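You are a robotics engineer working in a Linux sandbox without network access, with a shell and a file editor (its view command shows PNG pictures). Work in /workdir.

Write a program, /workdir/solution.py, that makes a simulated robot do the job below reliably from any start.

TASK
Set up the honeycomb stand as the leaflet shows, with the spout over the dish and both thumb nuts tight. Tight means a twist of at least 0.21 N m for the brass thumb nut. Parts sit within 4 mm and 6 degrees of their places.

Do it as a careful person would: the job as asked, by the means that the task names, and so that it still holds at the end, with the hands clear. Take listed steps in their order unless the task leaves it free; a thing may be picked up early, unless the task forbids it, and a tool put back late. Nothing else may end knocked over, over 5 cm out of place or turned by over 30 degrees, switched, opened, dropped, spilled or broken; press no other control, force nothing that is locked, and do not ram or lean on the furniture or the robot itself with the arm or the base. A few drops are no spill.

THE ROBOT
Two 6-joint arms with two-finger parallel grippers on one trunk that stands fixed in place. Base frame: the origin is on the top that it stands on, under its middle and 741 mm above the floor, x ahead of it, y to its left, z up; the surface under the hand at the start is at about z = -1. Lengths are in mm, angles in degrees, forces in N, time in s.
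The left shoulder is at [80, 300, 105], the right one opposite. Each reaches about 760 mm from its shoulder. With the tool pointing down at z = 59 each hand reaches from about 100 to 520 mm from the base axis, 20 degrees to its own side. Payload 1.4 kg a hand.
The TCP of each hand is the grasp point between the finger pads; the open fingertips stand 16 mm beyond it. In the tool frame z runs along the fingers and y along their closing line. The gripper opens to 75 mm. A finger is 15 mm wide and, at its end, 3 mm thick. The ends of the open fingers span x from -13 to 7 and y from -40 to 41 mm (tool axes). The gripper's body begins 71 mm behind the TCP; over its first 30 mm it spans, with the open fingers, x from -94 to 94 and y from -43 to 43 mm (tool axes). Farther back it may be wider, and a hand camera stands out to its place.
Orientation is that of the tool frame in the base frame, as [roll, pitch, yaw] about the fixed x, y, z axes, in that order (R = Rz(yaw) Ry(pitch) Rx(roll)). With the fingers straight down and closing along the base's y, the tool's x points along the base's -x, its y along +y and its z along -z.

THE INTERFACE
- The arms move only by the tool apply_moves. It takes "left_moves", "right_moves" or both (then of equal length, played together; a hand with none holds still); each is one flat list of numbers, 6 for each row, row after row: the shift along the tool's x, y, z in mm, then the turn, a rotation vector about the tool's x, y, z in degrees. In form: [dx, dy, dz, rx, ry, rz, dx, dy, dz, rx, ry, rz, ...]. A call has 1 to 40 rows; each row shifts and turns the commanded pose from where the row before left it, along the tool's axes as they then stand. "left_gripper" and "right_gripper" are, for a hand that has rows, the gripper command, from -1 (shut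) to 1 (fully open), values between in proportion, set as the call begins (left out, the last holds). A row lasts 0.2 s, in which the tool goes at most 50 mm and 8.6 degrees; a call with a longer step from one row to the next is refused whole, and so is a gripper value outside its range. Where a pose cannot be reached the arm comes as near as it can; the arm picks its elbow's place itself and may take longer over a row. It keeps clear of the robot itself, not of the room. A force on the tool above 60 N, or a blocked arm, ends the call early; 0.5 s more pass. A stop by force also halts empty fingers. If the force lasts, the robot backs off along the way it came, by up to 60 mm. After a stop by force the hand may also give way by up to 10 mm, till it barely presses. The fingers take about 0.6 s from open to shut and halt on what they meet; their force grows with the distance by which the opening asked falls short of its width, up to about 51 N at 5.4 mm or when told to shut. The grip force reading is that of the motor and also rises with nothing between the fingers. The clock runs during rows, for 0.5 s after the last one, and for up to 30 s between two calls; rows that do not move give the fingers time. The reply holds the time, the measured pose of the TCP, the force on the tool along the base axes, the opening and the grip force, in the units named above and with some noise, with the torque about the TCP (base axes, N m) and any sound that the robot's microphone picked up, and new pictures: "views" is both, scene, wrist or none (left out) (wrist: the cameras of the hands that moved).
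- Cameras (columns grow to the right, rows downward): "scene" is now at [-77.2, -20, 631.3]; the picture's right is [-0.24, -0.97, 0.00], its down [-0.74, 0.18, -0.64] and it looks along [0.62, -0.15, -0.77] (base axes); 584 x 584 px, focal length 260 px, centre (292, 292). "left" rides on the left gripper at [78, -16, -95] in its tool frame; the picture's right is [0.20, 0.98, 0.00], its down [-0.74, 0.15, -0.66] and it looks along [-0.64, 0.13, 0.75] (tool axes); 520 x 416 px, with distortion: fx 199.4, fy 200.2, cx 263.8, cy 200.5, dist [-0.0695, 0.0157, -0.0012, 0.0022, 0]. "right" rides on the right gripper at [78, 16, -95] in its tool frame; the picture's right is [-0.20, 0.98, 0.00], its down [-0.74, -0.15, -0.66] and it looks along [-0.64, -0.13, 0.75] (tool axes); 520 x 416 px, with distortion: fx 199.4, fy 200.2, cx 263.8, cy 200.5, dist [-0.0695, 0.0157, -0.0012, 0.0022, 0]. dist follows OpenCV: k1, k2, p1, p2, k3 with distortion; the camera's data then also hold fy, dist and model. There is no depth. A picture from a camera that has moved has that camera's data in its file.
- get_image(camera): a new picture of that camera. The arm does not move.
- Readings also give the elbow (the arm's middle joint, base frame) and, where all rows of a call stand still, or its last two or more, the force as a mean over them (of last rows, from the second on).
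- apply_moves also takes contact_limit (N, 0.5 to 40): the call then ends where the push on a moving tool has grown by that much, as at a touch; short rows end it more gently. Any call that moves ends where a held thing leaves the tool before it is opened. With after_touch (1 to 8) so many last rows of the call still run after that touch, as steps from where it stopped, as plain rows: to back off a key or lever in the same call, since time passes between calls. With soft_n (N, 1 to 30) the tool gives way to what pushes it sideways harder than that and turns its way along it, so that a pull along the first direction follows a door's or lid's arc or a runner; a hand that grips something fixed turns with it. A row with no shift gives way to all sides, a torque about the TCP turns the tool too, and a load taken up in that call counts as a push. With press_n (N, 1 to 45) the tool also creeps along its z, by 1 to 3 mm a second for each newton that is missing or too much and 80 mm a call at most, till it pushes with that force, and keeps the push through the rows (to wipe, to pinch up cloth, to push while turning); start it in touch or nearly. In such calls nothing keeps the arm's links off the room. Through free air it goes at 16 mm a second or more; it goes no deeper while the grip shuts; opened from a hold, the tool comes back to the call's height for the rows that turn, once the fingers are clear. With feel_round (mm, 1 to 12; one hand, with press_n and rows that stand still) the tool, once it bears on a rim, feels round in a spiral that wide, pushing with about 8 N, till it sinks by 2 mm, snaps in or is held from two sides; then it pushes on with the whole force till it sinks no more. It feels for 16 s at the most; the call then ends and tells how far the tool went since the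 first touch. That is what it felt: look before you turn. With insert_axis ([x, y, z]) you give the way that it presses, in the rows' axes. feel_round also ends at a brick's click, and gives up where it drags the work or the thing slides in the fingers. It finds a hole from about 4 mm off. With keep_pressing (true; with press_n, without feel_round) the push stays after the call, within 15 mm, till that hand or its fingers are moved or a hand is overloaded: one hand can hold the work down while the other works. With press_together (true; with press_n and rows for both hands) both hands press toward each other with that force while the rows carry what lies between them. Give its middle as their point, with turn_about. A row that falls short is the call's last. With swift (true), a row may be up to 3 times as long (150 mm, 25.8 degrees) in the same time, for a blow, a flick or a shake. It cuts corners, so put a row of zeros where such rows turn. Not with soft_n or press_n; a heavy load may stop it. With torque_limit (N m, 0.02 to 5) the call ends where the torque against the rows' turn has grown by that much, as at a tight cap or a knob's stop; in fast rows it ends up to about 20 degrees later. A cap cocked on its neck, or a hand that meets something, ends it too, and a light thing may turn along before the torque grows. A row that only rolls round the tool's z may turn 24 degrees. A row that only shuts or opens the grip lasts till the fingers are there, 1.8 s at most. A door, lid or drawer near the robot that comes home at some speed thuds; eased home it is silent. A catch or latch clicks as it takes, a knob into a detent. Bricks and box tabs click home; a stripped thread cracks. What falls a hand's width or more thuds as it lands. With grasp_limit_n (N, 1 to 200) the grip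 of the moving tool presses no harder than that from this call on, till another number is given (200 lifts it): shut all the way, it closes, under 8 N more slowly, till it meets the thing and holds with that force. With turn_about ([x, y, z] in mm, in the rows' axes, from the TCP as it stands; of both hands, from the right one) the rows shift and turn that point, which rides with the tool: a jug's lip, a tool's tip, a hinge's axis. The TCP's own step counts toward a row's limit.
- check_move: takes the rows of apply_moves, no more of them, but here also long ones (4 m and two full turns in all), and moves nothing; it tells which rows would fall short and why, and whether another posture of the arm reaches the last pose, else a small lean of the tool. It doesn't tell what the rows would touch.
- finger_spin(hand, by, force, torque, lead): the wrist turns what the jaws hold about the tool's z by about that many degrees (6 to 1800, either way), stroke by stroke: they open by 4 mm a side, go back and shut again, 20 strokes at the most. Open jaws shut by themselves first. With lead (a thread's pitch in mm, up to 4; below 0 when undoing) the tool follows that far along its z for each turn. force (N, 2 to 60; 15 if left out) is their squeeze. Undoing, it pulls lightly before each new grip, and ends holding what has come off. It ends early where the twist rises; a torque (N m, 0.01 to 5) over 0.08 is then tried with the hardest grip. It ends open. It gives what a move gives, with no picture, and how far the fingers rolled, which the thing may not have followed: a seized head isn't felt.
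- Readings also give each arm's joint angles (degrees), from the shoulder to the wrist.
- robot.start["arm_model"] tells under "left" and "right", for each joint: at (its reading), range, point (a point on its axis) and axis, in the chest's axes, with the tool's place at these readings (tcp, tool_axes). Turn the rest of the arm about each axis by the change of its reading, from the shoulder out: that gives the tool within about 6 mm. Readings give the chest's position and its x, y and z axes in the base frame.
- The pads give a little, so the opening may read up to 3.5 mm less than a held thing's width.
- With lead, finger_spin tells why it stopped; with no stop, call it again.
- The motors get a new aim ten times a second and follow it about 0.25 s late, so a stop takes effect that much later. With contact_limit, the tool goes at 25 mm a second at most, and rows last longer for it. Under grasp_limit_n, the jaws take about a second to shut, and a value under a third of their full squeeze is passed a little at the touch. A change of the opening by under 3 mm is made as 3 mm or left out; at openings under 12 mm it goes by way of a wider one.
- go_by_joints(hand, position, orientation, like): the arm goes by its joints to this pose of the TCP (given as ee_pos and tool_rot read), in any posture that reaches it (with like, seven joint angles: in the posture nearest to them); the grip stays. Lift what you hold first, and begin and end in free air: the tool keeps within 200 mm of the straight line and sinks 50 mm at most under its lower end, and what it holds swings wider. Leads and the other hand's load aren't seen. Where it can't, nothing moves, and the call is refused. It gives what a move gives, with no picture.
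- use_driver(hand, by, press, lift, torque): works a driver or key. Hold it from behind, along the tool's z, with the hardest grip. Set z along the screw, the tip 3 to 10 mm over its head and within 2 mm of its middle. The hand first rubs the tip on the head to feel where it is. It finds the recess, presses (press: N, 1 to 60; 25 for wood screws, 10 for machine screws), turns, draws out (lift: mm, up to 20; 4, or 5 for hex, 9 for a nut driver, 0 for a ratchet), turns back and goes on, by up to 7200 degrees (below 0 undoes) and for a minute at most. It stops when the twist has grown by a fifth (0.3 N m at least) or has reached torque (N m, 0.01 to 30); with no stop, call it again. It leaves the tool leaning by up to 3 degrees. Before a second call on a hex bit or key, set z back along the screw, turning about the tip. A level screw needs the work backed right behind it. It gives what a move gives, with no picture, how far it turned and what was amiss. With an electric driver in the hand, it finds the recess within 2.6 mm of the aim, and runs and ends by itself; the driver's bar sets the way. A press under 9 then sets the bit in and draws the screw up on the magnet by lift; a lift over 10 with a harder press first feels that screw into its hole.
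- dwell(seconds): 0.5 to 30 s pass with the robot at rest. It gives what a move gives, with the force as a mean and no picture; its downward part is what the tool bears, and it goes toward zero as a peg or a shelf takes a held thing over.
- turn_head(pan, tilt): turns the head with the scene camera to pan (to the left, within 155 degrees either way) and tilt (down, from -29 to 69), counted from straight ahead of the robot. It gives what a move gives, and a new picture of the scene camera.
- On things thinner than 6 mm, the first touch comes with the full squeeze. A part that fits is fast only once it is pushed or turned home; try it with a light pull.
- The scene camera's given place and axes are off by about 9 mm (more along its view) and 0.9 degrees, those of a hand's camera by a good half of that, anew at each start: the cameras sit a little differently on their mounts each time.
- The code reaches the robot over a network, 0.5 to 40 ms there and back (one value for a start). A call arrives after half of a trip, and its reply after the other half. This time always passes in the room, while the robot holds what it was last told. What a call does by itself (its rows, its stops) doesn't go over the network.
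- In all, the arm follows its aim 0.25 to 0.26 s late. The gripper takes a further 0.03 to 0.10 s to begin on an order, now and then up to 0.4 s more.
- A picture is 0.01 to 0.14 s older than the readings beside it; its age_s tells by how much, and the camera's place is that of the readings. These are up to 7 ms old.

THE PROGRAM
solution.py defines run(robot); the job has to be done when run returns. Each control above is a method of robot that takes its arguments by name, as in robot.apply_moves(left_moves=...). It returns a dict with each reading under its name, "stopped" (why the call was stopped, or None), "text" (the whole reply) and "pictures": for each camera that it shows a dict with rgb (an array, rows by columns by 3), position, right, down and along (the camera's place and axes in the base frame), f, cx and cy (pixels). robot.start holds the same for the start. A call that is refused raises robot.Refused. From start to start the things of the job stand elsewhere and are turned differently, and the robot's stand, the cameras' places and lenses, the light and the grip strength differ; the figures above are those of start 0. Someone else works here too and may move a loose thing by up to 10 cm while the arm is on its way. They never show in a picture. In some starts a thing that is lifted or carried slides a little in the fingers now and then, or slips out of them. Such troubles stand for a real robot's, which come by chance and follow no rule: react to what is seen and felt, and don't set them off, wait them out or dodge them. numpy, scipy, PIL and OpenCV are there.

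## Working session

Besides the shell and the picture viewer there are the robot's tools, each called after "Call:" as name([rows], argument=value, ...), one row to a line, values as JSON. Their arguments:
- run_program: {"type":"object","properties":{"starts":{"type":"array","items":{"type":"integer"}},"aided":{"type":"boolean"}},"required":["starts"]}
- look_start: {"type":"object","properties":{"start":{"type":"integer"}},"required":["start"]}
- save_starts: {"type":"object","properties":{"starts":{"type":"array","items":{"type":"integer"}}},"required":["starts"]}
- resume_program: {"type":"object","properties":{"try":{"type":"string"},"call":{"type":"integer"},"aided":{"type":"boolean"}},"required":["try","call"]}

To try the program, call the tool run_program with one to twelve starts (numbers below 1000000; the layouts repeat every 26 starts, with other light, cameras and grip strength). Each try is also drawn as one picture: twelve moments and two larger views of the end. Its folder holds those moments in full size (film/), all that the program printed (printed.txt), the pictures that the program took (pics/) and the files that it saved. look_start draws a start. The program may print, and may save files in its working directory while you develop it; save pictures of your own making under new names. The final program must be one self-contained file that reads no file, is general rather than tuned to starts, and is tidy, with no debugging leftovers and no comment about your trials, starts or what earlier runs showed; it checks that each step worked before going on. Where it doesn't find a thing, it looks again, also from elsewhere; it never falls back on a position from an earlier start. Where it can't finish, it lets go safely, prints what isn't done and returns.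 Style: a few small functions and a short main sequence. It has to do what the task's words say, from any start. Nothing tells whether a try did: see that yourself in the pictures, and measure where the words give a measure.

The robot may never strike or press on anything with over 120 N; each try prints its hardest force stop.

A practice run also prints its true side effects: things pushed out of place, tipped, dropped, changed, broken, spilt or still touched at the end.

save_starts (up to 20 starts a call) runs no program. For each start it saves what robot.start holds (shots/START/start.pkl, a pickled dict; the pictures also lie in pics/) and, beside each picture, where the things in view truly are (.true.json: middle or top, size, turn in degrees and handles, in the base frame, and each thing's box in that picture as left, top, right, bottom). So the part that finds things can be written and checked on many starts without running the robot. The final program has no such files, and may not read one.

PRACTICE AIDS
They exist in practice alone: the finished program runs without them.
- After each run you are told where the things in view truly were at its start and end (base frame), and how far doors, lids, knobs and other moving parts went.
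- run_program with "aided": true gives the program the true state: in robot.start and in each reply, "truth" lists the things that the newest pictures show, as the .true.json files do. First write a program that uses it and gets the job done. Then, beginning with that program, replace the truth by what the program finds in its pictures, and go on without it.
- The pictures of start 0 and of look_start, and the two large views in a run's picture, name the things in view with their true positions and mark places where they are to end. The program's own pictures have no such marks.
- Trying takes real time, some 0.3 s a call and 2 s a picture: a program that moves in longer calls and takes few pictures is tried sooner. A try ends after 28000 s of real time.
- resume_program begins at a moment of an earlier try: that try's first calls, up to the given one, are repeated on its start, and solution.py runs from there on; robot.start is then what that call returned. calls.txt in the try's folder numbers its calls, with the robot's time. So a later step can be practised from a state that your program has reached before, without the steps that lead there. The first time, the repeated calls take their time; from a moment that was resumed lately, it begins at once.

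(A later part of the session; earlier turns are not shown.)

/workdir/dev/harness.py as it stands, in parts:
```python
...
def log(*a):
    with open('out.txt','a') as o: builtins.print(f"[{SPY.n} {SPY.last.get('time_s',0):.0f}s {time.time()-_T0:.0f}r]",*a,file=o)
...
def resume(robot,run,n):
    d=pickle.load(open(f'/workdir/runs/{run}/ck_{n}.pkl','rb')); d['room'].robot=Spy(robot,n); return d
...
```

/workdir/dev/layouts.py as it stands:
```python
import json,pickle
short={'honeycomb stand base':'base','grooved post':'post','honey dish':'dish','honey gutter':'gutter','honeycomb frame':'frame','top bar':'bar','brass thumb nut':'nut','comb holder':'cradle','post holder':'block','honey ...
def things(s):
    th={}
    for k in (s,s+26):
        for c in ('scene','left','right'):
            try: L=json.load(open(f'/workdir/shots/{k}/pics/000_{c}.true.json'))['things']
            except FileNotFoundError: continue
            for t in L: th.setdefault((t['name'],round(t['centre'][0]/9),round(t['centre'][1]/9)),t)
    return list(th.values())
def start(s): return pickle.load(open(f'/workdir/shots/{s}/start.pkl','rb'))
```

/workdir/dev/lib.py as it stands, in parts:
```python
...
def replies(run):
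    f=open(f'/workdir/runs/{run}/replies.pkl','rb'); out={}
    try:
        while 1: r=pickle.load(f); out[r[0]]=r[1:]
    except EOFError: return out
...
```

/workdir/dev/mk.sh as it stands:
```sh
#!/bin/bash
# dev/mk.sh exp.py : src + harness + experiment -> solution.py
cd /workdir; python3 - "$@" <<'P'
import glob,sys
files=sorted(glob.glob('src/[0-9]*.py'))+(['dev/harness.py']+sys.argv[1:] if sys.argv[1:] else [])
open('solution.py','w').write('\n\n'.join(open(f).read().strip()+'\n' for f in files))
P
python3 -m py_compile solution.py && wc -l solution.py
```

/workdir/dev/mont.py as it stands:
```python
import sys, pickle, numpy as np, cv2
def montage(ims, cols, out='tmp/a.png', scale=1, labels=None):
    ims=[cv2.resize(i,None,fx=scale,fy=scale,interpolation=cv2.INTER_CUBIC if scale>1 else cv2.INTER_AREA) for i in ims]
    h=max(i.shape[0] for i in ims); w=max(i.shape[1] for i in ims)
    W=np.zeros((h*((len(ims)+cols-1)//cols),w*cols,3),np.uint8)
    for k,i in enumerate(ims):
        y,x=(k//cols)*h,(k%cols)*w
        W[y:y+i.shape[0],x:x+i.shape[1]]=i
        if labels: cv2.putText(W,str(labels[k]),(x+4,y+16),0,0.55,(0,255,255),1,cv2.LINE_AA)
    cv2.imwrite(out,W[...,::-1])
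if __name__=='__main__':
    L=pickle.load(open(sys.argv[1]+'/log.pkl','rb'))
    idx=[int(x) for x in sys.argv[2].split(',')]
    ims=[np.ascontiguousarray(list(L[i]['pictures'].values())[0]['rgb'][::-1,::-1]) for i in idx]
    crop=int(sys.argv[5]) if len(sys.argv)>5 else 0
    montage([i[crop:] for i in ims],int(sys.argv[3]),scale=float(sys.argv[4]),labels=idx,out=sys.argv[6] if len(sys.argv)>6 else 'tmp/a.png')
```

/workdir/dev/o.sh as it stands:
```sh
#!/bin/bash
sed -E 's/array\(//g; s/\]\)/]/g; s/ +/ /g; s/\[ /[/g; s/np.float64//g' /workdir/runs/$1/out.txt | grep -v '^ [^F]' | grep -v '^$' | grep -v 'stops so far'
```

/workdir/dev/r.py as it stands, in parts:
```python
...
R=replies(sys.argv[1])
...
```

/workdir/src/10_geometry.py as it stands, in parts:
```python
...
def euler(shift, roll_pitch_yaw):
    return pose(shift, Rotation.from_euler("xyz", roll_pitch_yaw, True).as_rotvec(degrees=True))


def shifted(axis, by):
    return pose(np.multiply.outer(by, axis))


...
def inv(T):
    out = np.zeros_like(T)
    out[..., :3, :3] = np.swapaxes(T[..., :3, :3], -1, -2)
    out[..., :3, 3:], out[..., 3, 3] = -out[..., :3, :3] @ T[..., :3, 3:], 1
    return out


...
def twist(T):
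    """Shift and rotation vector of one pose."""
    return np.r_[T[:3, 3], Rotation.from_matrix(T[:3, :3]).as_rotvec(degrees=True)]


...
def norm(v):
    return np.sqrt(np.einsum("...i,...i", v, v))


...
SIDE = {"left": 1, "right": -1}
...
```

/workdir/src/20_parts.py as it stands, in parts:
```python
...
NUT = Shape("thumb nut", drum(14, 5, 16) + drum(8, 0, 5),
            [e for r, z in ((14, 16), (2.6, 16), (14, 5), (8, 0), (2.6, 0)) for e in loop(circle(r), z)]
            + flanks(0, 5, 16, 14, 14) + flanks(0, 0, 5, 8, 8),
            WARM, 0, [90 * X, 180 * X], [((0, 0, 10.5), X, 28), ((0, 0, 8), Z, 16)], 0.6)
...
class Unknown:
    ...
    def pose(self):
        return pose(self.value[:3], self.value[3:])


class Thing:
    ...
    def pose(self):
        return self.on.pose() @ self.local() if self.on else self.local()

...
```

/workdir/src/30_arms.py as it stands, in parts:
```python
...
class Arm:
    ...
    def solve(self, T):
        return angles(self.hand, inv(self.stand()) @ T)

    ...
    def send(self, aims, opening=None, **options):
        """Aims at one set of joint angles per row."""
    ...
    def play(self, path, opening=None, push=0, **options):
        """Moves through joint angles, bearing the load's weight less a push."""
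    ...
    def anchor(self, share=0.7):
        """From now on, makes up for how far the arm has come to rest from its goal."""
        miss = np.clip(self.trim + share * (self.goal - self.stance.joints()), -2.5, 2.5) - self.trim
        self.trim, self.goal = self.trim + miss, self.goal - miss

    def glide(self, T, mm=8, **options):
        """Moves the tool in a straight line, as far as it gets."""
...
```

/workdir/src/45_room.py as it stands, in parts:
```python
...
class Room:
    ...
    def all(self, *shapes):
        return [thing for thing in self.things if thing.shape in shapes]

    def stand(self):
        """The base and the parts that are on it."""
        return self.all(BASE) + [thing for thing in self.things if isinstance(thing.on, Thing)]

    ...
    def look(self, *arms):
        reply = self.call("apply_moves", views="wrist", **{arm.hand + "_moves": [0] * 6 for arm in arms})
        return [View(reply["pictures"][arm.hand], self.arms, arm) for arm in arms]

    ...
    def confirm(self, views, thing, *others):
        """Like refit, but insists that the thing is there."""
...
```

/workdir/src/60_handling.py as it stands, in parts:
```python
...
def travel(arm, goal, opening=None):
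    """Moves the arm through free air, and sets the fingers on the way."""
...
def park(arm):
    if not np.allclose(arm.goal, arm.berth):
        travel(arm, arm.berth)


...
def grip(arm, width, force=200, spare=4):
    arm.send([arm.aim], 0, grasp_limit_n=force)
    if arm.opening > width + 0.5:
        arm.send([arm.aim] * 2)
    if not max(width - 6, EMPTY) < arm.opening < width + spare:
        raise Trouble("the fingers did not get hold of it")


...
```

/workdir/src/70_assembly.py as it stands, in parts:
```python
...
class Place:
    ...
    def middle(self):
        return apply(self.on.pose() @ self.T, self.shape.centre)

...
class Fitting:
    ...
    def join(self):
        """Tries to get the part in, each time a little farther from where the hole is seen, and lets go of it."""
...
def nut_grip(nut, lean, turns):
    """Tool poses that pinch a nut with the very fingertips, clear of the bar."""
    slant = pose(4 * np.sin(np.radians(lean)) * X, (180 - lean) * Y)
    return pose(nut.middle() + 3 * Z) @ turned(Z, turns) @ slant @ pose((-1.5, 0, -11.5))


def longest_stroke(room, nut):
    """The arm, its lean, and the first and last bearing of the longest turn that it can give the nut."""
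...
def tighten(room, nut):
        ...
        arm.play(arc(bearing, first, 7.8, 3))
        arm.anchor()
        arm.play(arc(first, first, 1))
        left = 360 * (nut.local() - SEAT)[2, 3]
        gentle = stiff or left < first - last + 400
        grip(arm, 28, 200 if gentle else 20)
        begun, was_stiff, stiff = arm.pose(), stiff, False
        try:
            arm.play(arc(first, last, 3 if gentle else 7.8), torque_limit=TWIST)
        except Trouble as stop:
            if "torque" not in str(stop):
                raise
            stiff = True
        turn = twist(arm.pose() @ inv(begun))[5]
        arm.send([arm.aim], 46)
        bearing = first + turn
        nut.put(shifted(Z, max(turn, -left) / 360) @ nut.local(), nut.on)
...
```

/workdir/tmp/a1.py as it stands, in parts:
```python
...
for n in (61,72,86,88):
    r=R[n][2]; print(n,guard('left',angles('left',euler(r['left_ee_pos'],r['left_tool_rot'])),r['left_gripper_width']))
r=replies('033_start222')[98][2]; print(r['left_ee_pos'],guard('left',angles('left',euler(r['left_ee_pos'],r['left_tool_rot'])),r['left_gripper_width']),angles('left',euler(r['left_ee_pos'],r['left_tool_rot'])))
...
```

View /workdir/runs/041_start278/film.png

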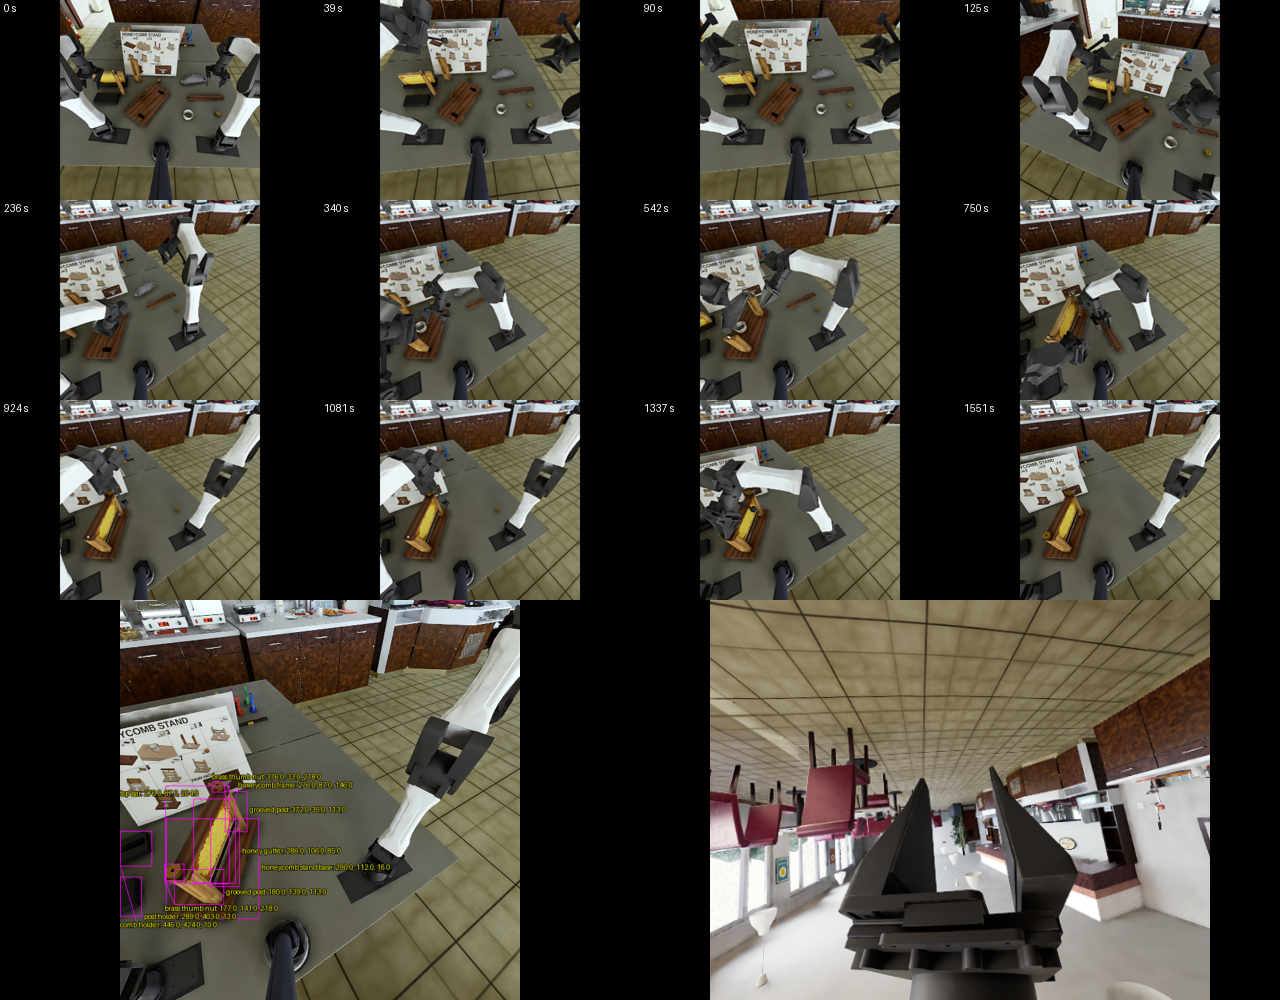

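```bash
cd /workdir && ls runs/041_start278/pics | tail -12; ls runs/041_start278/pics | wc -l; python3 - <<'P'
import glob,cv2,numpy as np
rows=[]
for s in (278,279,291,281):
    f=sorted(glob.glob(f'runs/041_start{s}/pics/*.png'))
    print(s,len(f),f[-1])
    pick=f[-14::2][:6]
    rows.append(np.hstack([cv2.resize(cv2.imread(p),(312,250)) for p in pick]))
cv2.imwrite('tmp/v.png',np.vstack(rows))
P
```

```text
542_right.json
542_right.png
546_left.json
546_left.png
562_right.json
562_right.png
564_right.json
564_right.png
670_left.json
670_left.png
670_right.json
670_right.png
252
278 126 runs/041_start278/pics/670_right.png
279 121 runs/041_start279/pics/635_right.png
291 119 runs/041_start291/pics/634_right.png
281 149 runs/041_start281/pics/714_right.png
```

View /workdir/tmp/v.png

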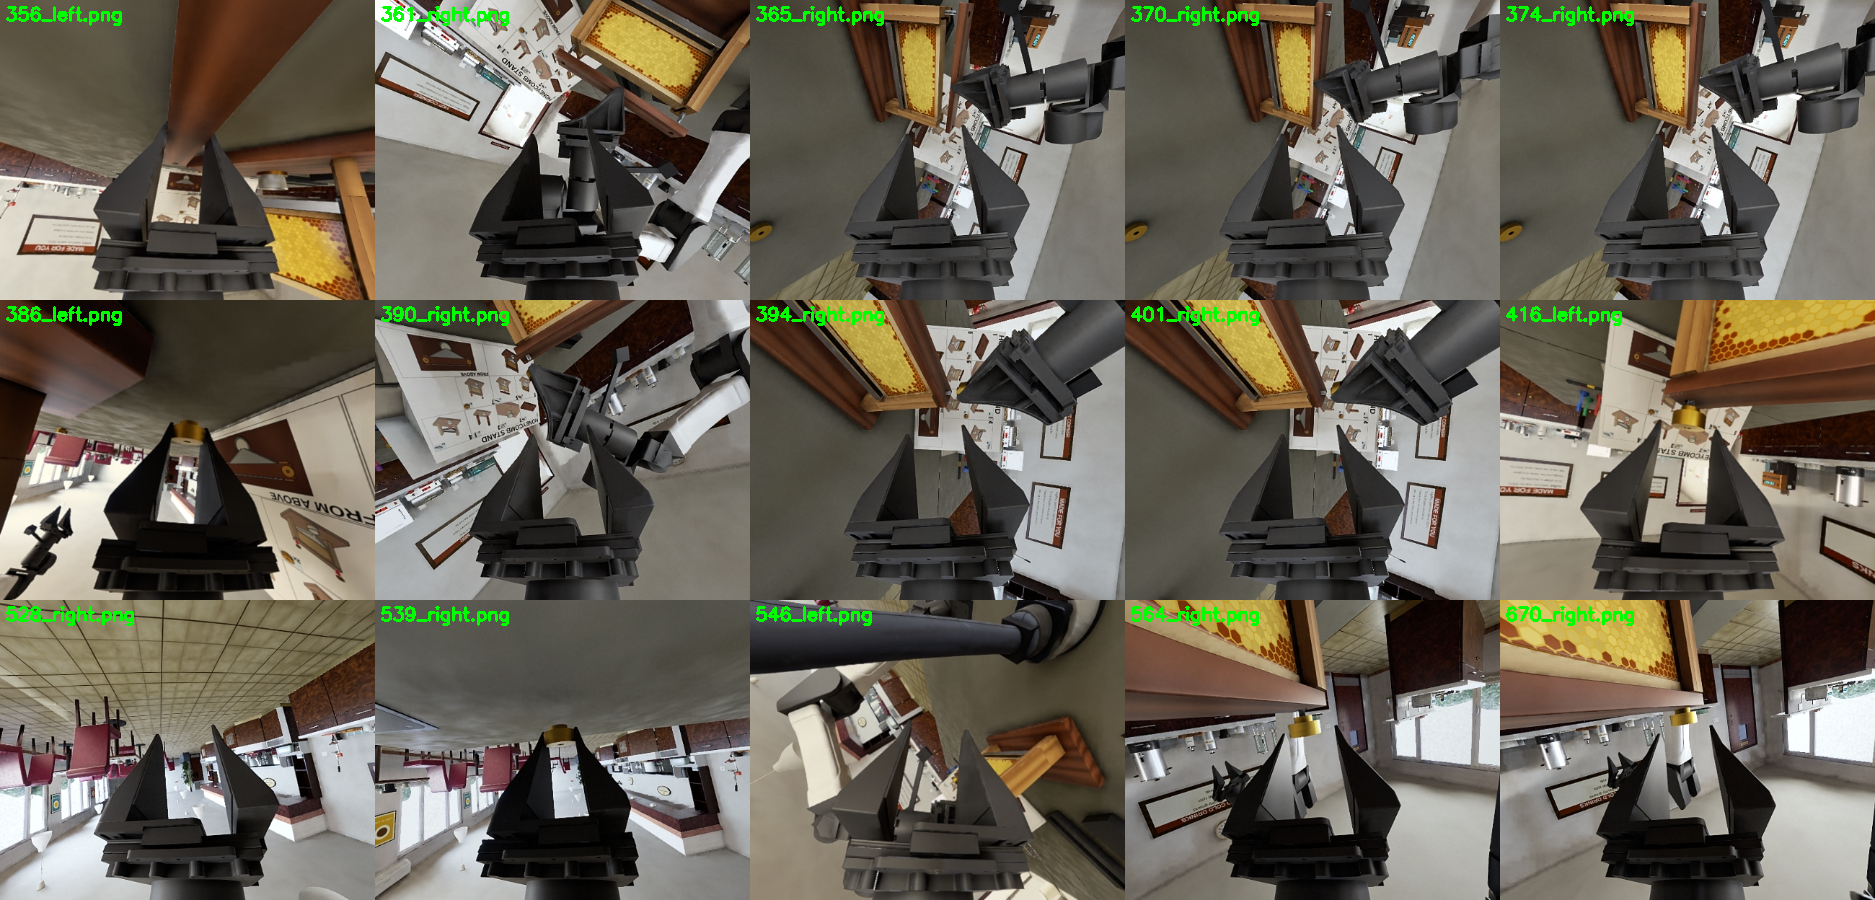

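```bash
cd /workdir && cmp solution.py bak/final_09.py && python3 - <<'P'
import glob,cv2,numpy as np
f=sorted(glob.glob('runs/041_start278/pics/*.png'))
pick=f[-29::2][:15]
ims=[cv2.putText(cv2.resize(cv2.imread(p),(375,300)),p.split('/')[-1],(5,20),0,0.6,(0,255,0),2) for p in pick]
cv2.imwrite('tmp/v.png',np.vstack([np.hstack(ims[i:i+5]) for i in (0,5,10)]))
P
cat dev/s.sh; sed -n 1,80p tmp/full.py | cut -c1-220
```

```text
#!/bin/bash
# summary of a batch
for d in /workdir/runs/$1_start*; do r=$(basename $d); echo "== $r $(grep -c notin $d/out.txt) notin, $(grep -c 'wiggle True' $d/out.txt)/$(grep -c wiggle $d/out.txt) wiggles"; /workdir/dev/o.sh $r | grep -E 'PRINT|FINAL|Error|TEXT [^s]|found' | sed -E 's/ [0-9]+r\]/]/; s/approached as far as the arm can: row [0-9]+//; s/; the commanded pose is now the measured one//; s/\.0\b//g' | cut -c1-${2:-250}; done
_run=run
def brief(a): return '['+' '.join(f'{v:.1f}' for v in np.ravel(a))+']'
def tru(sh): return ' '.join(f'{brief(t[1])}y{t[3]:.0f}t{t[4]}' for t in truth({'comb frame':'frame'}.get(sh.name,sh.name)) if abs(t[1][0])<150 and abs(t[1][1])<90)
def wrap(owner,name,after):
    old=owner[name] if isinstance(owner,dict) else getattr(owner,name)
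    def f(*a,**k):
        r=old(*a,**k); after(r,*a); return r
    owner.__setitem__(name,f) if isinstance(owner,dict) else setattr(owner,name,f)
def instrument():
    G=globals(); G['print']=lambda *a:log('PRINT',*a)
    def dump(r,s,views,*things):
        k=0
        while os.path.exists(f'fit_{SPY.n}_{k}.pkl'): k+=1
        pickle.dump((s,views,things,SPY.truth,r),open(f'fit_{SPY.n}_{k}.pkl','wb'))
    Q=[]; wrap(Room,'refit',lambda r,*a:Q.append(r))
    oc=Room.confirm
    def confirm(s,views,*things):
        T=things[0].local()
        try: oc(s,views,*things)
        finally: dump(0,s,views,*things); log(' conf',things[0].shape.name,len(views),brief(Q[-1:]),brief(apply(things[0].local(),things[0].shape.centre)-apply(T,things[0].shape.centre)),f'{norm(twist(inv(T)@things[0].lo
    Room.confirm=confirm
    oi=inspect
    def ins(room,place):
        orf=Room.refit
        def rf(s,views,*things,**k):
            r=orf(s,views,*things,**k); dump(r,s,views,*things); log(' insp',len(views),f'{r:.1f}',brief(things[0].error.value),tru(place.shape)); return r
        Room.refit=rf
        try: oi(room,place)
        finally: Room.refit=orf
    G['inspect']=ins
    wrap(G,'take',lambda r,arm,t,g,w,k=np.eye(4):log(" took",brief(twist(k)[[1,3]])*int(norm(twist(k))>0),arm.hand,arm.opening,brief(twist(inv(t.local()))[:3])))
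    wrap(G,'fit',lambda r,v,t,*a:log(' top',len(v),brief(r)) if t[0].shape is POST_TOP else 0)
    wrap(G,'put_down',lambda r,t,T:log(' put down'))
    wrap(Fitting,'settle',lambda r,s,h:log(' settled',brief(s.miss().mean(0)),tru(s.thing.shape)))
    for n in ('slide_in','catch_thread'): wrap(Fitting,n,lambda r,s,*a:log(' IN' if r else ' notin',brief(s.miss().mean(0)),tru(s.thing.shape),f'drop{s.drop}'*bool(s.drop)))
    wrap(Fitting,'wiggle',lambda r,s:log(' wiggle',r,brief(s.miss().mean(0)),tru(s.thing.shape)))
    wrap(G,'longest_stroke',lambda r,*a:log(' stroke',r[0].hand,r[1],r[2]-r[3]))
    wrap(G,'search',lambda r,t,*a:log(' found',t.shape.name,brief(t.middle()),f'up{t.pose()[2,2]:.0f}') if SPY.n>70 else 0)
    osv=Room.survey
    def sv(s,views,*a): pickle.dump((s,views,a),open(f'survey_{SPY.n}.pkl','wb')); osv(s,views,*a)
    Room.survey=sv
    wrap(G,'leaflet',lambda r,room:G.update(LEFT=r))
    oin=install
    def inst(room,place): save(room,place.shape.name,left=LEFT); oin(room,place)
    G['install']=inst
def finish(room):
    seen={}
    if SPY.truth:
        b=room.all(BASE)[0].middle(); room.glance(float(np.degrees(np.arctan2(b[1],b[0]+80))),50)
        log('FINAL',' | '.join(sh.name[-4:]+' '+tru(sh) for sh in (DISH,POST,GUTTER,FRAME,BAR,NUT)))
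def run(robot):
    instrument(); rooms=[]
    try:
        if RESUME:
            d=resume(robot,*RESUME); room=d['room']; globals()['LEFT']=left=d['left']; rooms.append(room)
            for _ in range(min(STEPS,len(left))): persist(room,install,left[0]); left.pop(0)
            withdraw(room)
        else:
            wrap(Room,'explore',lambda r,s:rooms.append(s)); _run(Spy(robot))
        finish(rooms[0])
    except Exception: log(traceback.format_exc())
RESUME,STEPS=None,9
```

View /workdir/tmp/v.png

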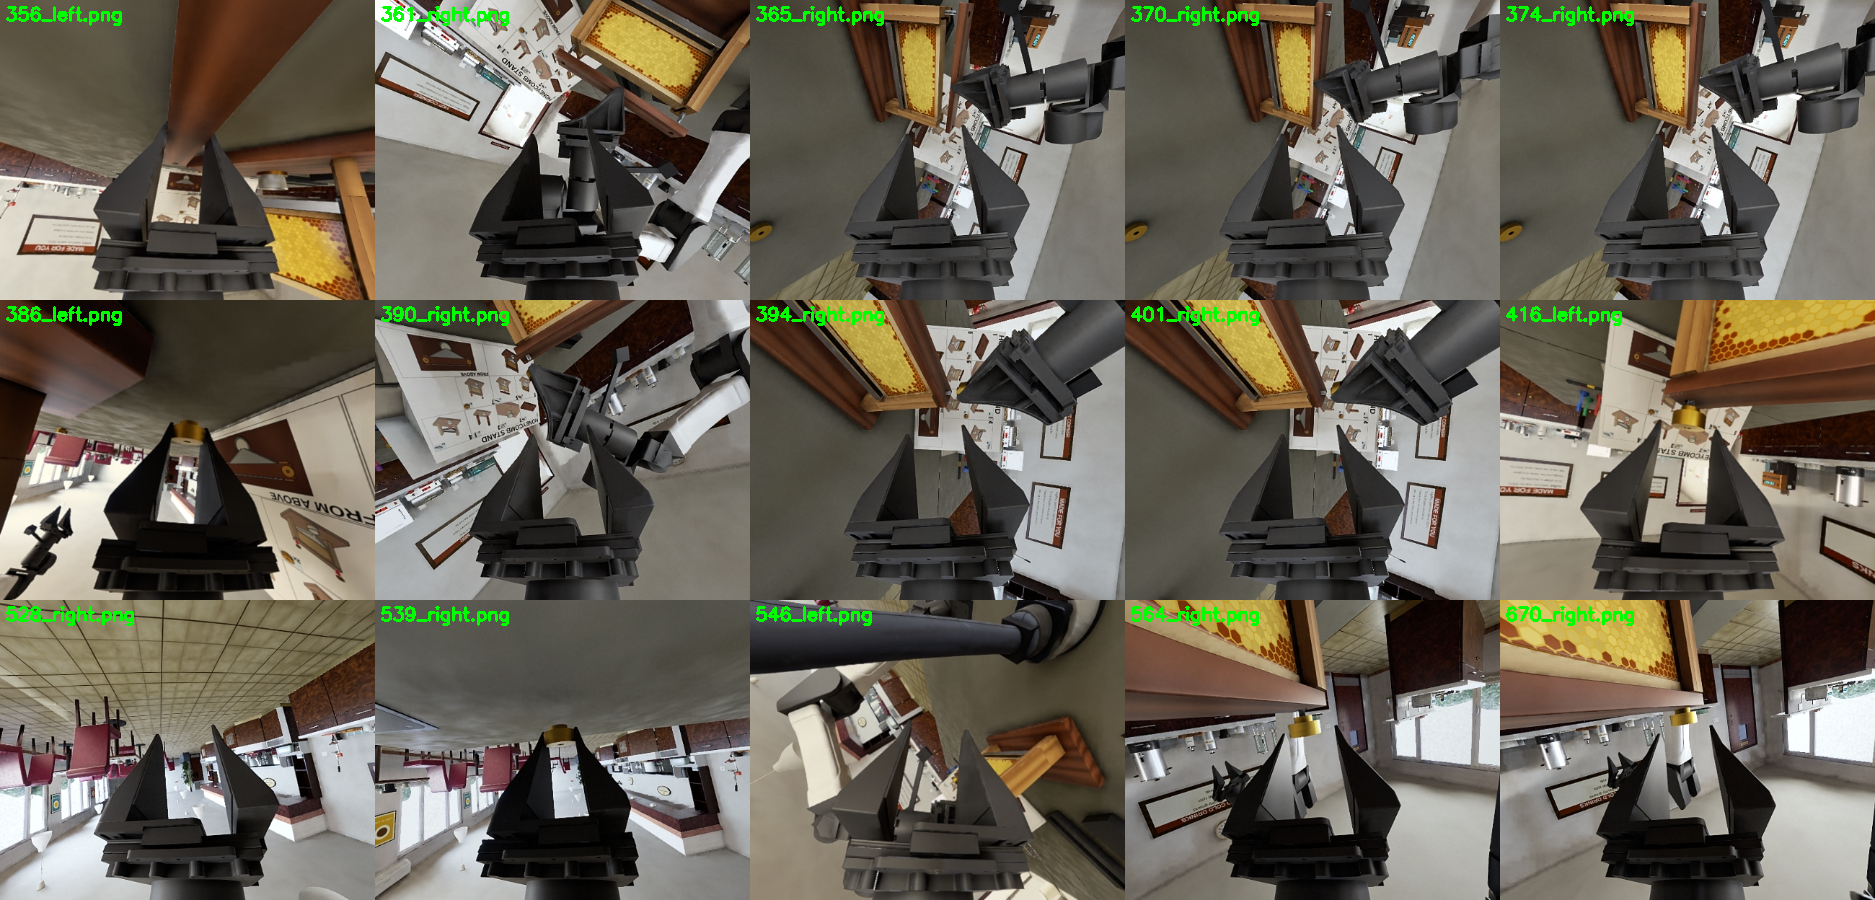

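```bash
cd /workdir && cat > tmp/end041.py <<'P'
import numpy as np
# start: base, posts, dish, gutter, frame, bar, nuts  (x,y,z,yaw)
E={278:[(290,112,16,151),(372,35,113,151),(180,139,113,-29),None,(286,106,85,151),(276,87,146,151),(276,87,204,-28),(376,33,218,0),(177,141,218,0)],
279:[(302,86,11,90),(274,196,108,-91),(272,-24,108,89),None,(293,86,80,89),(274,85,141,90),(274,87,199,90),(274,200,213,0),(272,-28,213,0)],
280:[(401,99,15,-92),(434,208,112,-93),(427,-12,112,87),(359,101,42,0),(409,98,84,-92),(431,97,145,88),(430,97,203,-91),(434,212,217,0),(426,-16,217,0)],
281:[(291,-58,12,9),(395,-12,109,-172),(178,-46,109,8),(296,-98,39,0),(289,-50,81,9),None,(288,-28,200,9),(174,-46,214,0),(399,-12,214,0)],
282:[(389,107,11,-102),(439,209,108,-102),(395,-6,108,78),(349,116,38,0),(397,105,80,-101),(416,102,141,79),(417,103,199,-101),(440,213,213,0),(394,-10,213,0)],
283:[(309,10,13,25),(396,83,109,-155),(197,-10,109,24),(327,-27,40,0),(306,18,82,25),(297,37,143,-155),(297,37,201,26),(400,85,215,0),(193,-12,215,0)],
284:[(473,82,11,-145),(580,122,108,-145),(400,-6,108,35),(450,115,38,0),(479,76,80,-145),(490,58,141,36),(491,58,199,-144),(583,125,213,0),(397,-8,213,0)],
285:[(267,146,11,175),(155,126,107,-6),(374,108,107,174),(271,187,38,0),(266,138,79,175),(264,116,140,175),(264,118,198,175),(378,107,212,0),(151,127,212,0)],
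286:[(355,-46,16,-95),(375,-158,112,84),(393,60,112,-96),(314,-43,43,0),(362,-47,85,-95),(385,-49,146,85),(383,-49,204,-95),(374,-162,218,0),(394,64,218,0)],
291:[(319,-239,15,13),(205,-236,112,13),(419,-186,112,-167),None,(318,-231,84,13),(313,-211,145,-166),(313,-210,203,13),(201,-237,217,0),(423,-185,217,0)],
292:[(367,262,8,-97),(382,149,104,82),(409,367,104,-98),(327,267,35,0),(376,261,77,-97),(395,258,138,83),(396,259,196,-97),(410,371,210,0),(381,145,210,0)],
293:[(320,96,8,-96),(360,203,105,-97),(339,-16,105,84),(280,101,35,0),(327,95,77,-95),(350,93,138,84),(348,94,196,85),(338,-19,210,0),(360,206,210,0)]}
N=['post','post','dish','gutter','frame','bar','nut','nut']; W=[(110,29,97),(110,29,97),(0,-42,27.5),(0,8,69),(0,29,130),(0,29,188),(114,29,202),(114,29,202)]
def report(E):
  for s,(b,*ps) in E.items():
    a=np.radians(b[3]); R=np.array([[np.cos(a),np.sin(a),0],[-np.sin(a),np.cos(a),0],[0,0,1]]); out=[]
    for n,w,p in zip(N,W,ps):
        if p is None: out.append(n+' hidden'); continue
        d=R@(np.array(p[:3])-b[:3]); e=np.linalg.norm(np.r_[abs(d[0]),d[1:]]-w)
        y=p[3]-b[3]-(180*(d[0]>0) if n=='post' else 0); per=180 if n in('frame','bar') else 360
        out.append(f'{n} {e:.1f}'+('' if n in('dish','nut') else f'/{(y+per/2)%per-per/2:.0f}'))
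    print(s,' '.join(out))
if __name__=='__main__': report(E)
P
python3 tmp/end041.py; sed -n 44,48p dev/lib.py; ls runs/040_start261 | grep -v "^fit_\|^ck_" | head; cat dev/r.py | head -20
```

```text
278 post 1.7/0 post 1.0/0 dish hidden gutter 1.0/0 frame 0.4/0 bar 0.4/1 nut 1.7 nut 1.2
279 post 1.0/-1 post 1.0/-1 dish hidden gutter 1.0/-1 frame 1.4/0 bar 1.4/0 nut 1.0 nut 1.0
280 post 0.2/-1 post 0.9/-1 dish 0.7 gutter 0.7/0 frame 1.4/0 bar 1.0/1 nut 0.1 nut 0.1
281 post 0.2/-1 post 0.6/-1 dish 2.2 gutter 0.8/0 frame hidden bar 2.1/0 nut 1.2 nut 0.5
282 post 1.3/0 post 0.8/0 dish 1.2 gutter 0.4/1 frame 1.7/1 bar 2.1/1 nut 1.2 nut 0.6
283 post 1.1/0 post 1.0/-1 dish 1.2 gutter 0.8/0 frame 0.8/0 bar 0.8/1 nut 0.5 nut 0.4
284 post 0.7/0 post 1.2/0 dish 1.8 gutter 1.5/0 frame 0.4/1 bar 1.4/1 nut 1.4 nut 1.1
285 post 1.2/-1 post 1.1/-1 dish 1.0 gutter 1.0/0 frame 1.6/0 bar 1.4/0 nut 1.0 nut 1.0
286 post 1.2/-1 post 1.5/-1 dish 1.2 gutter 1.0/0 frame 1.2/0 bar 1.0/0 nut 0.1 nut 1.1
291 post 0.6/0 post 0.7/0 dish hidden gutter 0.8/0 frame 0.6/1 bar 0.9/0 nut 0.7 nut 0.6
292 post 1.1/-1 post 1.2/-1 dish 1.8 gutter 1.1/0 frame 0.9/0 bar 0.6/0 nut 0.7 nut 0.9
293 post 0.7/-1 post 1.7/0 dish 1.9 gutter 1.0/1 frame 1.2/0 bar 1.3/1 nut 1.8 nut 0.8
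def replies(run):
    f=open(f'/workdir/runs/{run}/replies.pkl','rb'); out={}
    try:
        while 1: r=pickle.load(f); out[r[0]]=r[1:]
    except EOFError: return out
calls.txt
film
film.png
out.txt
pics
printed.txt
replies.pkl
solution.py
survey_220.pkl
survey_285.pkl
exec(open('/workdir/dev/lib.py').read())
R=replies(sys.argv[1])
for n in range(int(sys.argv[2]),int(sys.argv[3])+1):
    name,kw,r=R[n]; hs=[h for h in SIDE if h+'_moves' in kw or kw.get('hand')==h]
    for h in hs: print(n,name[:5],h[0],len(kw.get(h+'_moves',[]))//6,{k.replace(h+'_',''):(round(v,2) if isinstance(v,float) else v) for k,v in kw.items() if not isinstance(v,list)},r[h+'_ee_pos'],np.round(r[h+'_joint angles']).astype(int).tolist(),'F',r[h+'_force'],'w',r[h+'_gripper_width'],r[h+'_grip_force'],(r['stopped'] or '')[:60],r.get('sound',''))
```

```bash
cd /workdir && cat > tmp/tq.py <<'P'
exec(open('/workdir/dev/lib.py').read())
import glob
for d in sorted(glob.glob(f'/workdir/runs/{sys.argv[1]}_start*')):
    run=d.split('/')[-1]; R=replies(run); out=[]
    for n,(name,kw,r) in R.items():
        if 'torque_limit' in kw and r['stopped'] and 'torque' in r['stopped']:
            h=[h for h in SIDE if h+'_moves' in kw][0]; p=R[n-1][2]
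            T=lambda r:euler(r[h+'_ee_pos'],r[h+'_tool_rot'])
            out.append(f"{n}:{r[h+'_wrist_torque'][2]-p[h+'_wrist_torque'][2]:.2f}/{r[h+'_wrist_torque'][2]:.2f}@{twist(T(r)@inv(T(p)))[5]:.0f}")
            last=r['stopped']
    print(run,' '.join(out))
print(last)
P
python3 tmp/tq.py 040
```

```text
040_start261 550:-0.02/-0.03@-63 556:-0.06/-0.05@-2 685:0.06/0.12@-19 691:-0.07/-0.06@-10
040_start262 534:0.09/0.13@-17 540:-0.04/-0.11@-11 676:-0.17/-0.03@-19 682:-0.27/-0.13@-33
040_start263 447:0.11/0.06@-36 453:0.06/0.13@-4 594:0.00/-0.09@-14 600:-0.03/-0.05@-16
040_start264 456:0.06/0.04@-33 462:-0.16/-0.05@-5 589:-0.12/-0.06@-48 595:-0.06/-0.12@-2
040_start269 566:-0.08/-0.11@-32 572:-0.24/-0.30@-11 704:-0.07/0.00@-29 710:-0.07/-0.04@-2
040_start271 667:0.04/0.00@-36 673:-0.09/-0.13@-1 807:-0.07/0.00@-26 813:-0.03/-0.07@-9
040_start272 588:-0.19/-0.16@-51 594:-0.20/-0.22@-7 749:-0.03/-0.06@-47 755:0.03/-0.08@-3
040_start273 552:-0.04/0.16@-16 558:-0.04/-0.09@-14 685:-0.07/-0.06@-51 691:-0.07/-0.04@-24
040_start274 528:-0.01/0.03@-62 534:-0.02/0.01@-2 676:0.06/0.01@-38 682:0.01/0.21@-7
040_start275 610:-0.27/-0.33@-3 616:-0.21/-0.23@-1 747:0.04/0.05@-22 753:-0.13/-0.10@-3
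040_start276 530:-0.09/0.02@-22 536:-0.13/-0.16@-23 669:0.03/0.10@-29 675:-0.07/-0.08@-20
040_start277 479:-0.04/-0.02@-23 485:-0.15/-0.16@-25 616:0.00/0.07@-21 622:-0.03/-0.07@-13
stopped in row 7 (right hand): the torque grew by the amount asked; the commanded pose is now the measured one
```

```bash
cd /workdir && grep -l "wrist_torque" dev/*.py tmp/*.py runs/*/solution.py | head -30; cat dev/harness.py | cut -c1-220; ls runs/040_start277/ck_* runs/040_start276/ck_*; python3 - <<'P'
exec(open('/workdir/dev/lib.py').read())
R=replies('040_start277')
n=max(R); print([t for t in R[n][2].get('truth',[]) if 'nut' in str(t)][:1], R[n][2].keys())
P
```

```text
dev/collect.py
dev/explore_common.py
tmp/tq.py
runs/004_start9/solution.py
runs/005_start14/solution.py
runs/005_start7/solution.py
runs/005_start9/solution.py
runs/006_start9/solution.py
runs/008_start0/solution.py
runs/008_start2/solution.py
runs/008_start27/solution.py
runs/008_start29/solution.py
runs/008_start31/solution.py
runs/008_start4/solution.py
runs/009_start11/solution.py
runs/009_start12/solution.py
runs/009_start13/solution.py
runs/009_start19/solution.py
runs/009_start22/solution.py
runs/009_start24/solution.py
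runs/009_start33/solution.py
runs/009_start36/solution.py
runs/009_start43/solution.py
runs/009_start57/solution.py
runs/009_start6/solution.py
runs/009_start8/solution.py
runs/014_start5/solution.py
runs/015_start5/solution.py
runs/016_start5/solution.py
runs/017_start5/solution.py
# dev only: logging, checkpoints
import os,sys,pickle,types,time,traceback,builtins
np.set_printoptions(precision=2,suppress=True,linewidth=220)
_T0=time.time(); _m=types.ModuleType('sol'); sys.modules['sol']=_m
for _n,_c in list(globals().items()):
    if isinstance(_c,type) and _n in ('Room','Arm','Stance','Thing','Unknown','View','Shape','Station','Place'): _c.__module__='sol'; setattr(_m,_n,_c)
def _shape(n): return [s for s in globals().values() if isinstance(s,Shape) and s.name==n][0]
_shape.__module__='sol'; _m._shape=_shape
Shape.__reduce__=lambda s:(_shape,(s.name,))
Room.__getstate__=lambda s:{k:v for k,v in s.__dict__.items() if k!='robot'}
def _vget(s):
    if not hasattr(s,'png'): s.png=cv2.imencode('.png',s.rgb,[cv2.IMWRITE_PNG_COMPRESSION,1])[1]
    return {k:v for k,v in s.__dict__.items() if k not in('image','rgb')}
def _vset(s,d):
    s.__dict__.update(d); s.rgb=cv2.imdecode(s.png,1); s.image=np.int16(cv2.GaussianBlur(np.float32(s.rgb)@OPPONENT.T,(0,0),0.6)/SHADE)
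View.__getstate__,View.__setstate__=_vget,_vset
Unknown.mean=0
class Spy:
    def __init__(s,robot,n=0): s.r,s.n,s.start,s.Refused,s.last,s.truth=robot,n,robot.start,robot.Refused,robot.start,[]; globals()['SPY']=s
    def __getattr__(s,name):
        def f(**kw):
            r=getattr(s.r,name)(**kw); s.n+=1; s.last=r
            if 'truth' in r: s.truth=r['truth']
            with open('replies.pkl','ab') as o: pickle.dump((s.n,name,kw,{k:v for k,v in r.items() if k!='pictures'}),o)
            if r['stopped']: log('STOP',r['stopped'][:200])
            for l in r['text'].split('\n')[bool(r['stopped']):]:
                if not l.startswith(('time_s','left_','right_','chest','head pan','left joints allow','right joints allow','stops so far')): log('TEXT',l[:220])
            return r
        return f
def log(*a):
    with open('out.txt','a') as o: builtins.print(f"[{SPY.n} {SPY.last.get('time_s',0):.0f}s {time.time()-_T0:.0f}r]",*a,file=o)
def save(room,tag='',**extra):
    pickle.dump(dict(room=room,**extra),open(f'ck_{SPY.n}.pkl','wb')); log('checkpoint',tag)
def resume(robot,run,n):
    d=pickle.load(open(f'/workdir/runs/{run}/ck_{n}.pkl','rb')); d['room'].robot=Spy(robot,n); return d
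def spy_fits():
    old=Room.refit
    def refit(s,views,*things,**kw):
        k=0
        while os.path.exists(f'fit_{SPY.n}_{k}.pkl'): k+=1
        with open(f'fit_{SPY.n}_{k}.pkl','wb') as o:
            r=old(s,views,*things,**kw); pickle.dump((s,views,things,SPY.truth,r),o)
        return r
    Room.refit=refit
def truth(*names):
    b=[t for t in SPY.truth if 'stand base' in t['name']]
    B=inv(pose(b[0]['centre'][:2]+[b[0]['foot_top_z'][0]],b[0]['yaw']*Z)) if b else np.eye(4)
    return [(t['name'][-6:],apply(B,t['centre']).round(1).tolist(),round(t['foot_top_z'][0]+B[2,3]),(t['yaw']-(b[0]['yaw'] if b else 0)+180)%360-180,t['tilt']) for t in SPY.truth if any(t['name'].endswith(n) for n in nam
runs/040_start276/ck_119.pkl
runs/040_start276/ck_168.pkl
runs/040_start276/ck_191.pkl
runs/040_start276/ck_257.pkl
runs/040_start276/ck_351.pkl
runs/040_start276/ck_401.pkl
runs/040_start276/ck_540.pkl
runs/040_start276/ck_55.pkl
runs/040_start276/ck_85.pkl
runs/040_start277/ck_124.pkl
runs/040_start277/ck_163.pkl
runs/040_start277/ck_237.pkl
runs/040_start277/ck_276.pkl
runs/040_start277/ck_343.pkl
runs/040_start277/ck_489.pkl
runs/040_start277/ck_55.pkl
runs/040_start277/ck_85.pkl
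[{'name': 'brass thumb nut', 'centre': [126.0, 103.0, 216.0], 'size': [28.0, 28.0, 16.0], 'yaw': -96.0, 'tilt': 0, 'foot_top_z': [208.0, 224.0]}] dict_keys(['stopped', 'text', 'time_s', 'left_ee_pos', 'left_tool_rot', 'left_force', 'left_wrist_torque', 'left_gripper_width', 'left_grip_force', 'left_joint angles', 'left_elbow', 'right_ee_pos', 'right_tool_rot', 'right_force', 'right_wrist_torque', 'right_gripper_width', 'right_grip_force', 'right_joint angles', 'right_elbow', 'chest position', 'chest axes', 'head pan, tilt', 'truth'])
```

```bash
cd /workdir && cat > tmp/tight.py <<'P'
def run(robot):
    d=resume(robot,*RESUME); room=d['room']
    try:
        nut=[t for t in room.all(NUT) if t.on][0]
        arm,lean,first,last=longest_stroke(room,nut); mid=(first+last)/2+15
        park(arm.other)
        travel(arm,arm.solve(nut_grip(nut,lean,mid)@shifted(Z,-20)),46)
        room.confirm(room.look(arm),nut,*[t for t in room.stand() if t is not nut])
        for way in (-1,1):
            arm.trim=-arm.slack.value
            arm.glide(shifted(Z,3)@nut_grip(nut,lean,mid)); arm.anchor(); arm.glide(nut_grip(nut,lean,mid))
            free=SPY.last[arm.hand+'_wrist_torque'][2]
            grip(arm,28); begun=arm.pose(); log('way',way,arm.hand,'lean',lean,'free',free)
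            for k in range(14):
                q=arm.solve(nut_grip(nut,lean,mid+way*1.0*k))
                arm.play([q]*4,views='wrist'); r=SPY.last
                tq=np.array(r[arm.hand+'_wrist_torque'])+np.cross(arm.pose()[:3,3]-nut.middle(),r[arm.hand+'_force'])/1000
                tr=min([t for t in SPY.truth if 'nut' in t['name']],key=lambda t:-t['centre'][2])
                log(k,f'hand {twist(arm.pose()@inv(begun))[5]:.1f} Tz {tq[2]:.2f} nut yaw {tr["yaw"]}',[t['yaw'] for t in SPY.truth if 'stand base' in t['name']])
            arm.send([arm.aim],46)
    except Exception: log(traceback.format_exc())
RESUME=('040_start277',489)
P
dev/mk.sh tmp/tight.py
```

```text
1807 solution.py
```

Call:
resume_program(try="040_start277", call=489, aided=true)

```text
start 277: the program ran to its end; ended at 1425 s after 39 calls; force stops 0; side effects: none; picture: runs/042_start277/film.png
truly, at the start (base frame, mm): honeycomb stand base middle [227.0, 42.0, 14.0], turned 134.0 degrees; grooved post middle [433.0, 29.0, 102.0], turned 119.0 degrees; grooved post middle [346.0, 354.0, 102.0], turned -2.0 degrees; honey dish middle [242.0, -186.0, 15.0], turned 14.0 degrees; honey gutter middle [531.0, -333.0, 8.0], turned -85.0 degrees; honeycomb frame middle [458.0, 295.0, 53.0], turned -85.0 degrees; top bar middle [347.0, -314.0, 3.0], turned -91.0 degrees; brass thumb nut middle [487.0, -57.0, 5.0], turned -97.0 degrees; brass thumb nut middle [488.0, -123.0, 5.0], turned 127.0 degrees; comb holder middle [458.0, 295.0, 8.0], turned -85.0 degrees; post holder middle [275.0, 306.0, 37.0], turned -84.0 degrees; honeycomb stand leaflet middle [648.0, 51.0, 130.0], turned -83.0 degrees
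truly, at the end (base frame, mm): honeycomb stand base middle [227.0, 42.0, 14.0], turned 134.0 degrees; grooved post middle [129.0, 100.0, 111.0], turned -46.0 degrees; grooved post middle [283.0, -57.0, 111.0], turned 134.0 degrees; honey gutter middle [220.0, 36.0, 83.0], turned 135.0 degrees; honeycomb frame middle [206.0, 21.0, 144.0], turned -45.0 degrees; top bar middle [206.0, 23.0, 202.0], turned 135.0 degrees; brass thumb nut middle [126.0, 103.0, 216.0], turned -100.0 degrees; post holder middle [275.0, 306.0, 37.0], turned -84.0 degrees; comb holder middle [457.0, 295.0, 8.0], turned -86.0 degrees
```

```bash
cd /workdir && cp bak/final_09.py solution.py; cat $(ls -d runs/042* | tail -1)/out.txt | cut -c1-200
```

```text
[495 1383s 1332r] way -1 right lean 40 free -0.03
[496 1384s 1334r] 0 hand 0.0 Tz 0.00 nut yaw -97.0 [134.0]
[497 1385s 1337r] 1 hand -0.3 Tz 0.08 nut yaw -97.0 [134.0]
[498 1387s 1339r] 2 hand -0.7 Tz 0.14 nut yaw -97.0 [134.0]
[499 1388s 1342r] 3 hand -1.4 Tz 0.30 nut yaw -98.0 [134.0]
[500 1389s 1344r] 4 hand -1.8 Tz 0.33 nut yaw -98.0 [134.0]
[501 1391s 1347r] 5 hand -2.7 Tz 0.35 nut yaw -99.0 [134.0]
[502 1392s 1350r] 6 hand -3.6 Tz 0.36 nut yaw -100.0 [134.0]
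[503 1394s 1352r] 7 hand -4.5 Tz 0.39 nut yaw -101.0 [134.0]
[504 1395s 1355r] 8 hand -5.8 Tz 0.41 nut yaw -101.0 [134.0]
[505 1396s 1358r] 9 hand -6.4 Tz 0.40 nut yaw -102.0 [134.0]
[506 1398s 1360r] 10 hand -7.6 Tz 0.43 nut yaw -102.0 [134.0]
[507 1399s 1363r] 11 hand -8.5 Tz 0.37 nut yaw -103.0 [134.0]
[508 1400s 1366r] 12 hand -9.8 Tz 0.35 nut yaw -103.0 [134.0]
[509 1402s 1368r] 13 hand -10.5 Tz 0.39 nut yaw -103.0 [134.0]
[513 1406s 1372r] way 1 right lean 40 free -0.02
[514 1407s 1375r] 0 hand 0.0 Tz 0.11 nut yaw -103.0 [134.0]
[515 1408s 1378r] 1 hand 1.2 Tz 0.20 nut yaw -104.0 [134.0]
[516 1410s 1381r] 2 hand 2.1 Tz 0.17 nut yaw -104.0 [134.0]
[517 1411s 1384r] 3 hand 3.0 Tz 0.11 nut yaw -104.0 [134.0]
[518 1412s 1388r] 4 hand 3.7 Tz 0.03 nut yaw -104.0 [134.0]
[519 1414s 1390r] 5 hand 4.2 Tz -0.07 nut yaw -103.0 [134.0]
[520 1415s 1393r] 6 hand 4.8 Tz -0.08 nut yaw -103.0 [134.0]
[521 1416s 1396r] 7 hand 5.6 Tz -0.14 nut yaw -103.0 [134.0]
[522 1418s 1399r] 8 hand 6.6 Tz -0.14 nut yaw -102.0 [134.0]
[523 1419s 1403r] 9 hand 7.4 Tz -0.19 nut yaw -102.0 [134.0]
[524 1420s 1406r] 10 hand 8.2 Tz -0.19 nut yaw -101.0 [134.0]
[525 1422s 1410r] 11 hand 8.9 Tz -0.24 nut yaw -101.0 [134.0]
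[526 1423s 1413r] 12 hand 10.0 Tz -0.29 nut yaw -100.0 [134.0]
[527 1424s 1417r] 13 hand 10.9 Tz -0.28 nut yaw -99.0 [134.0]
```

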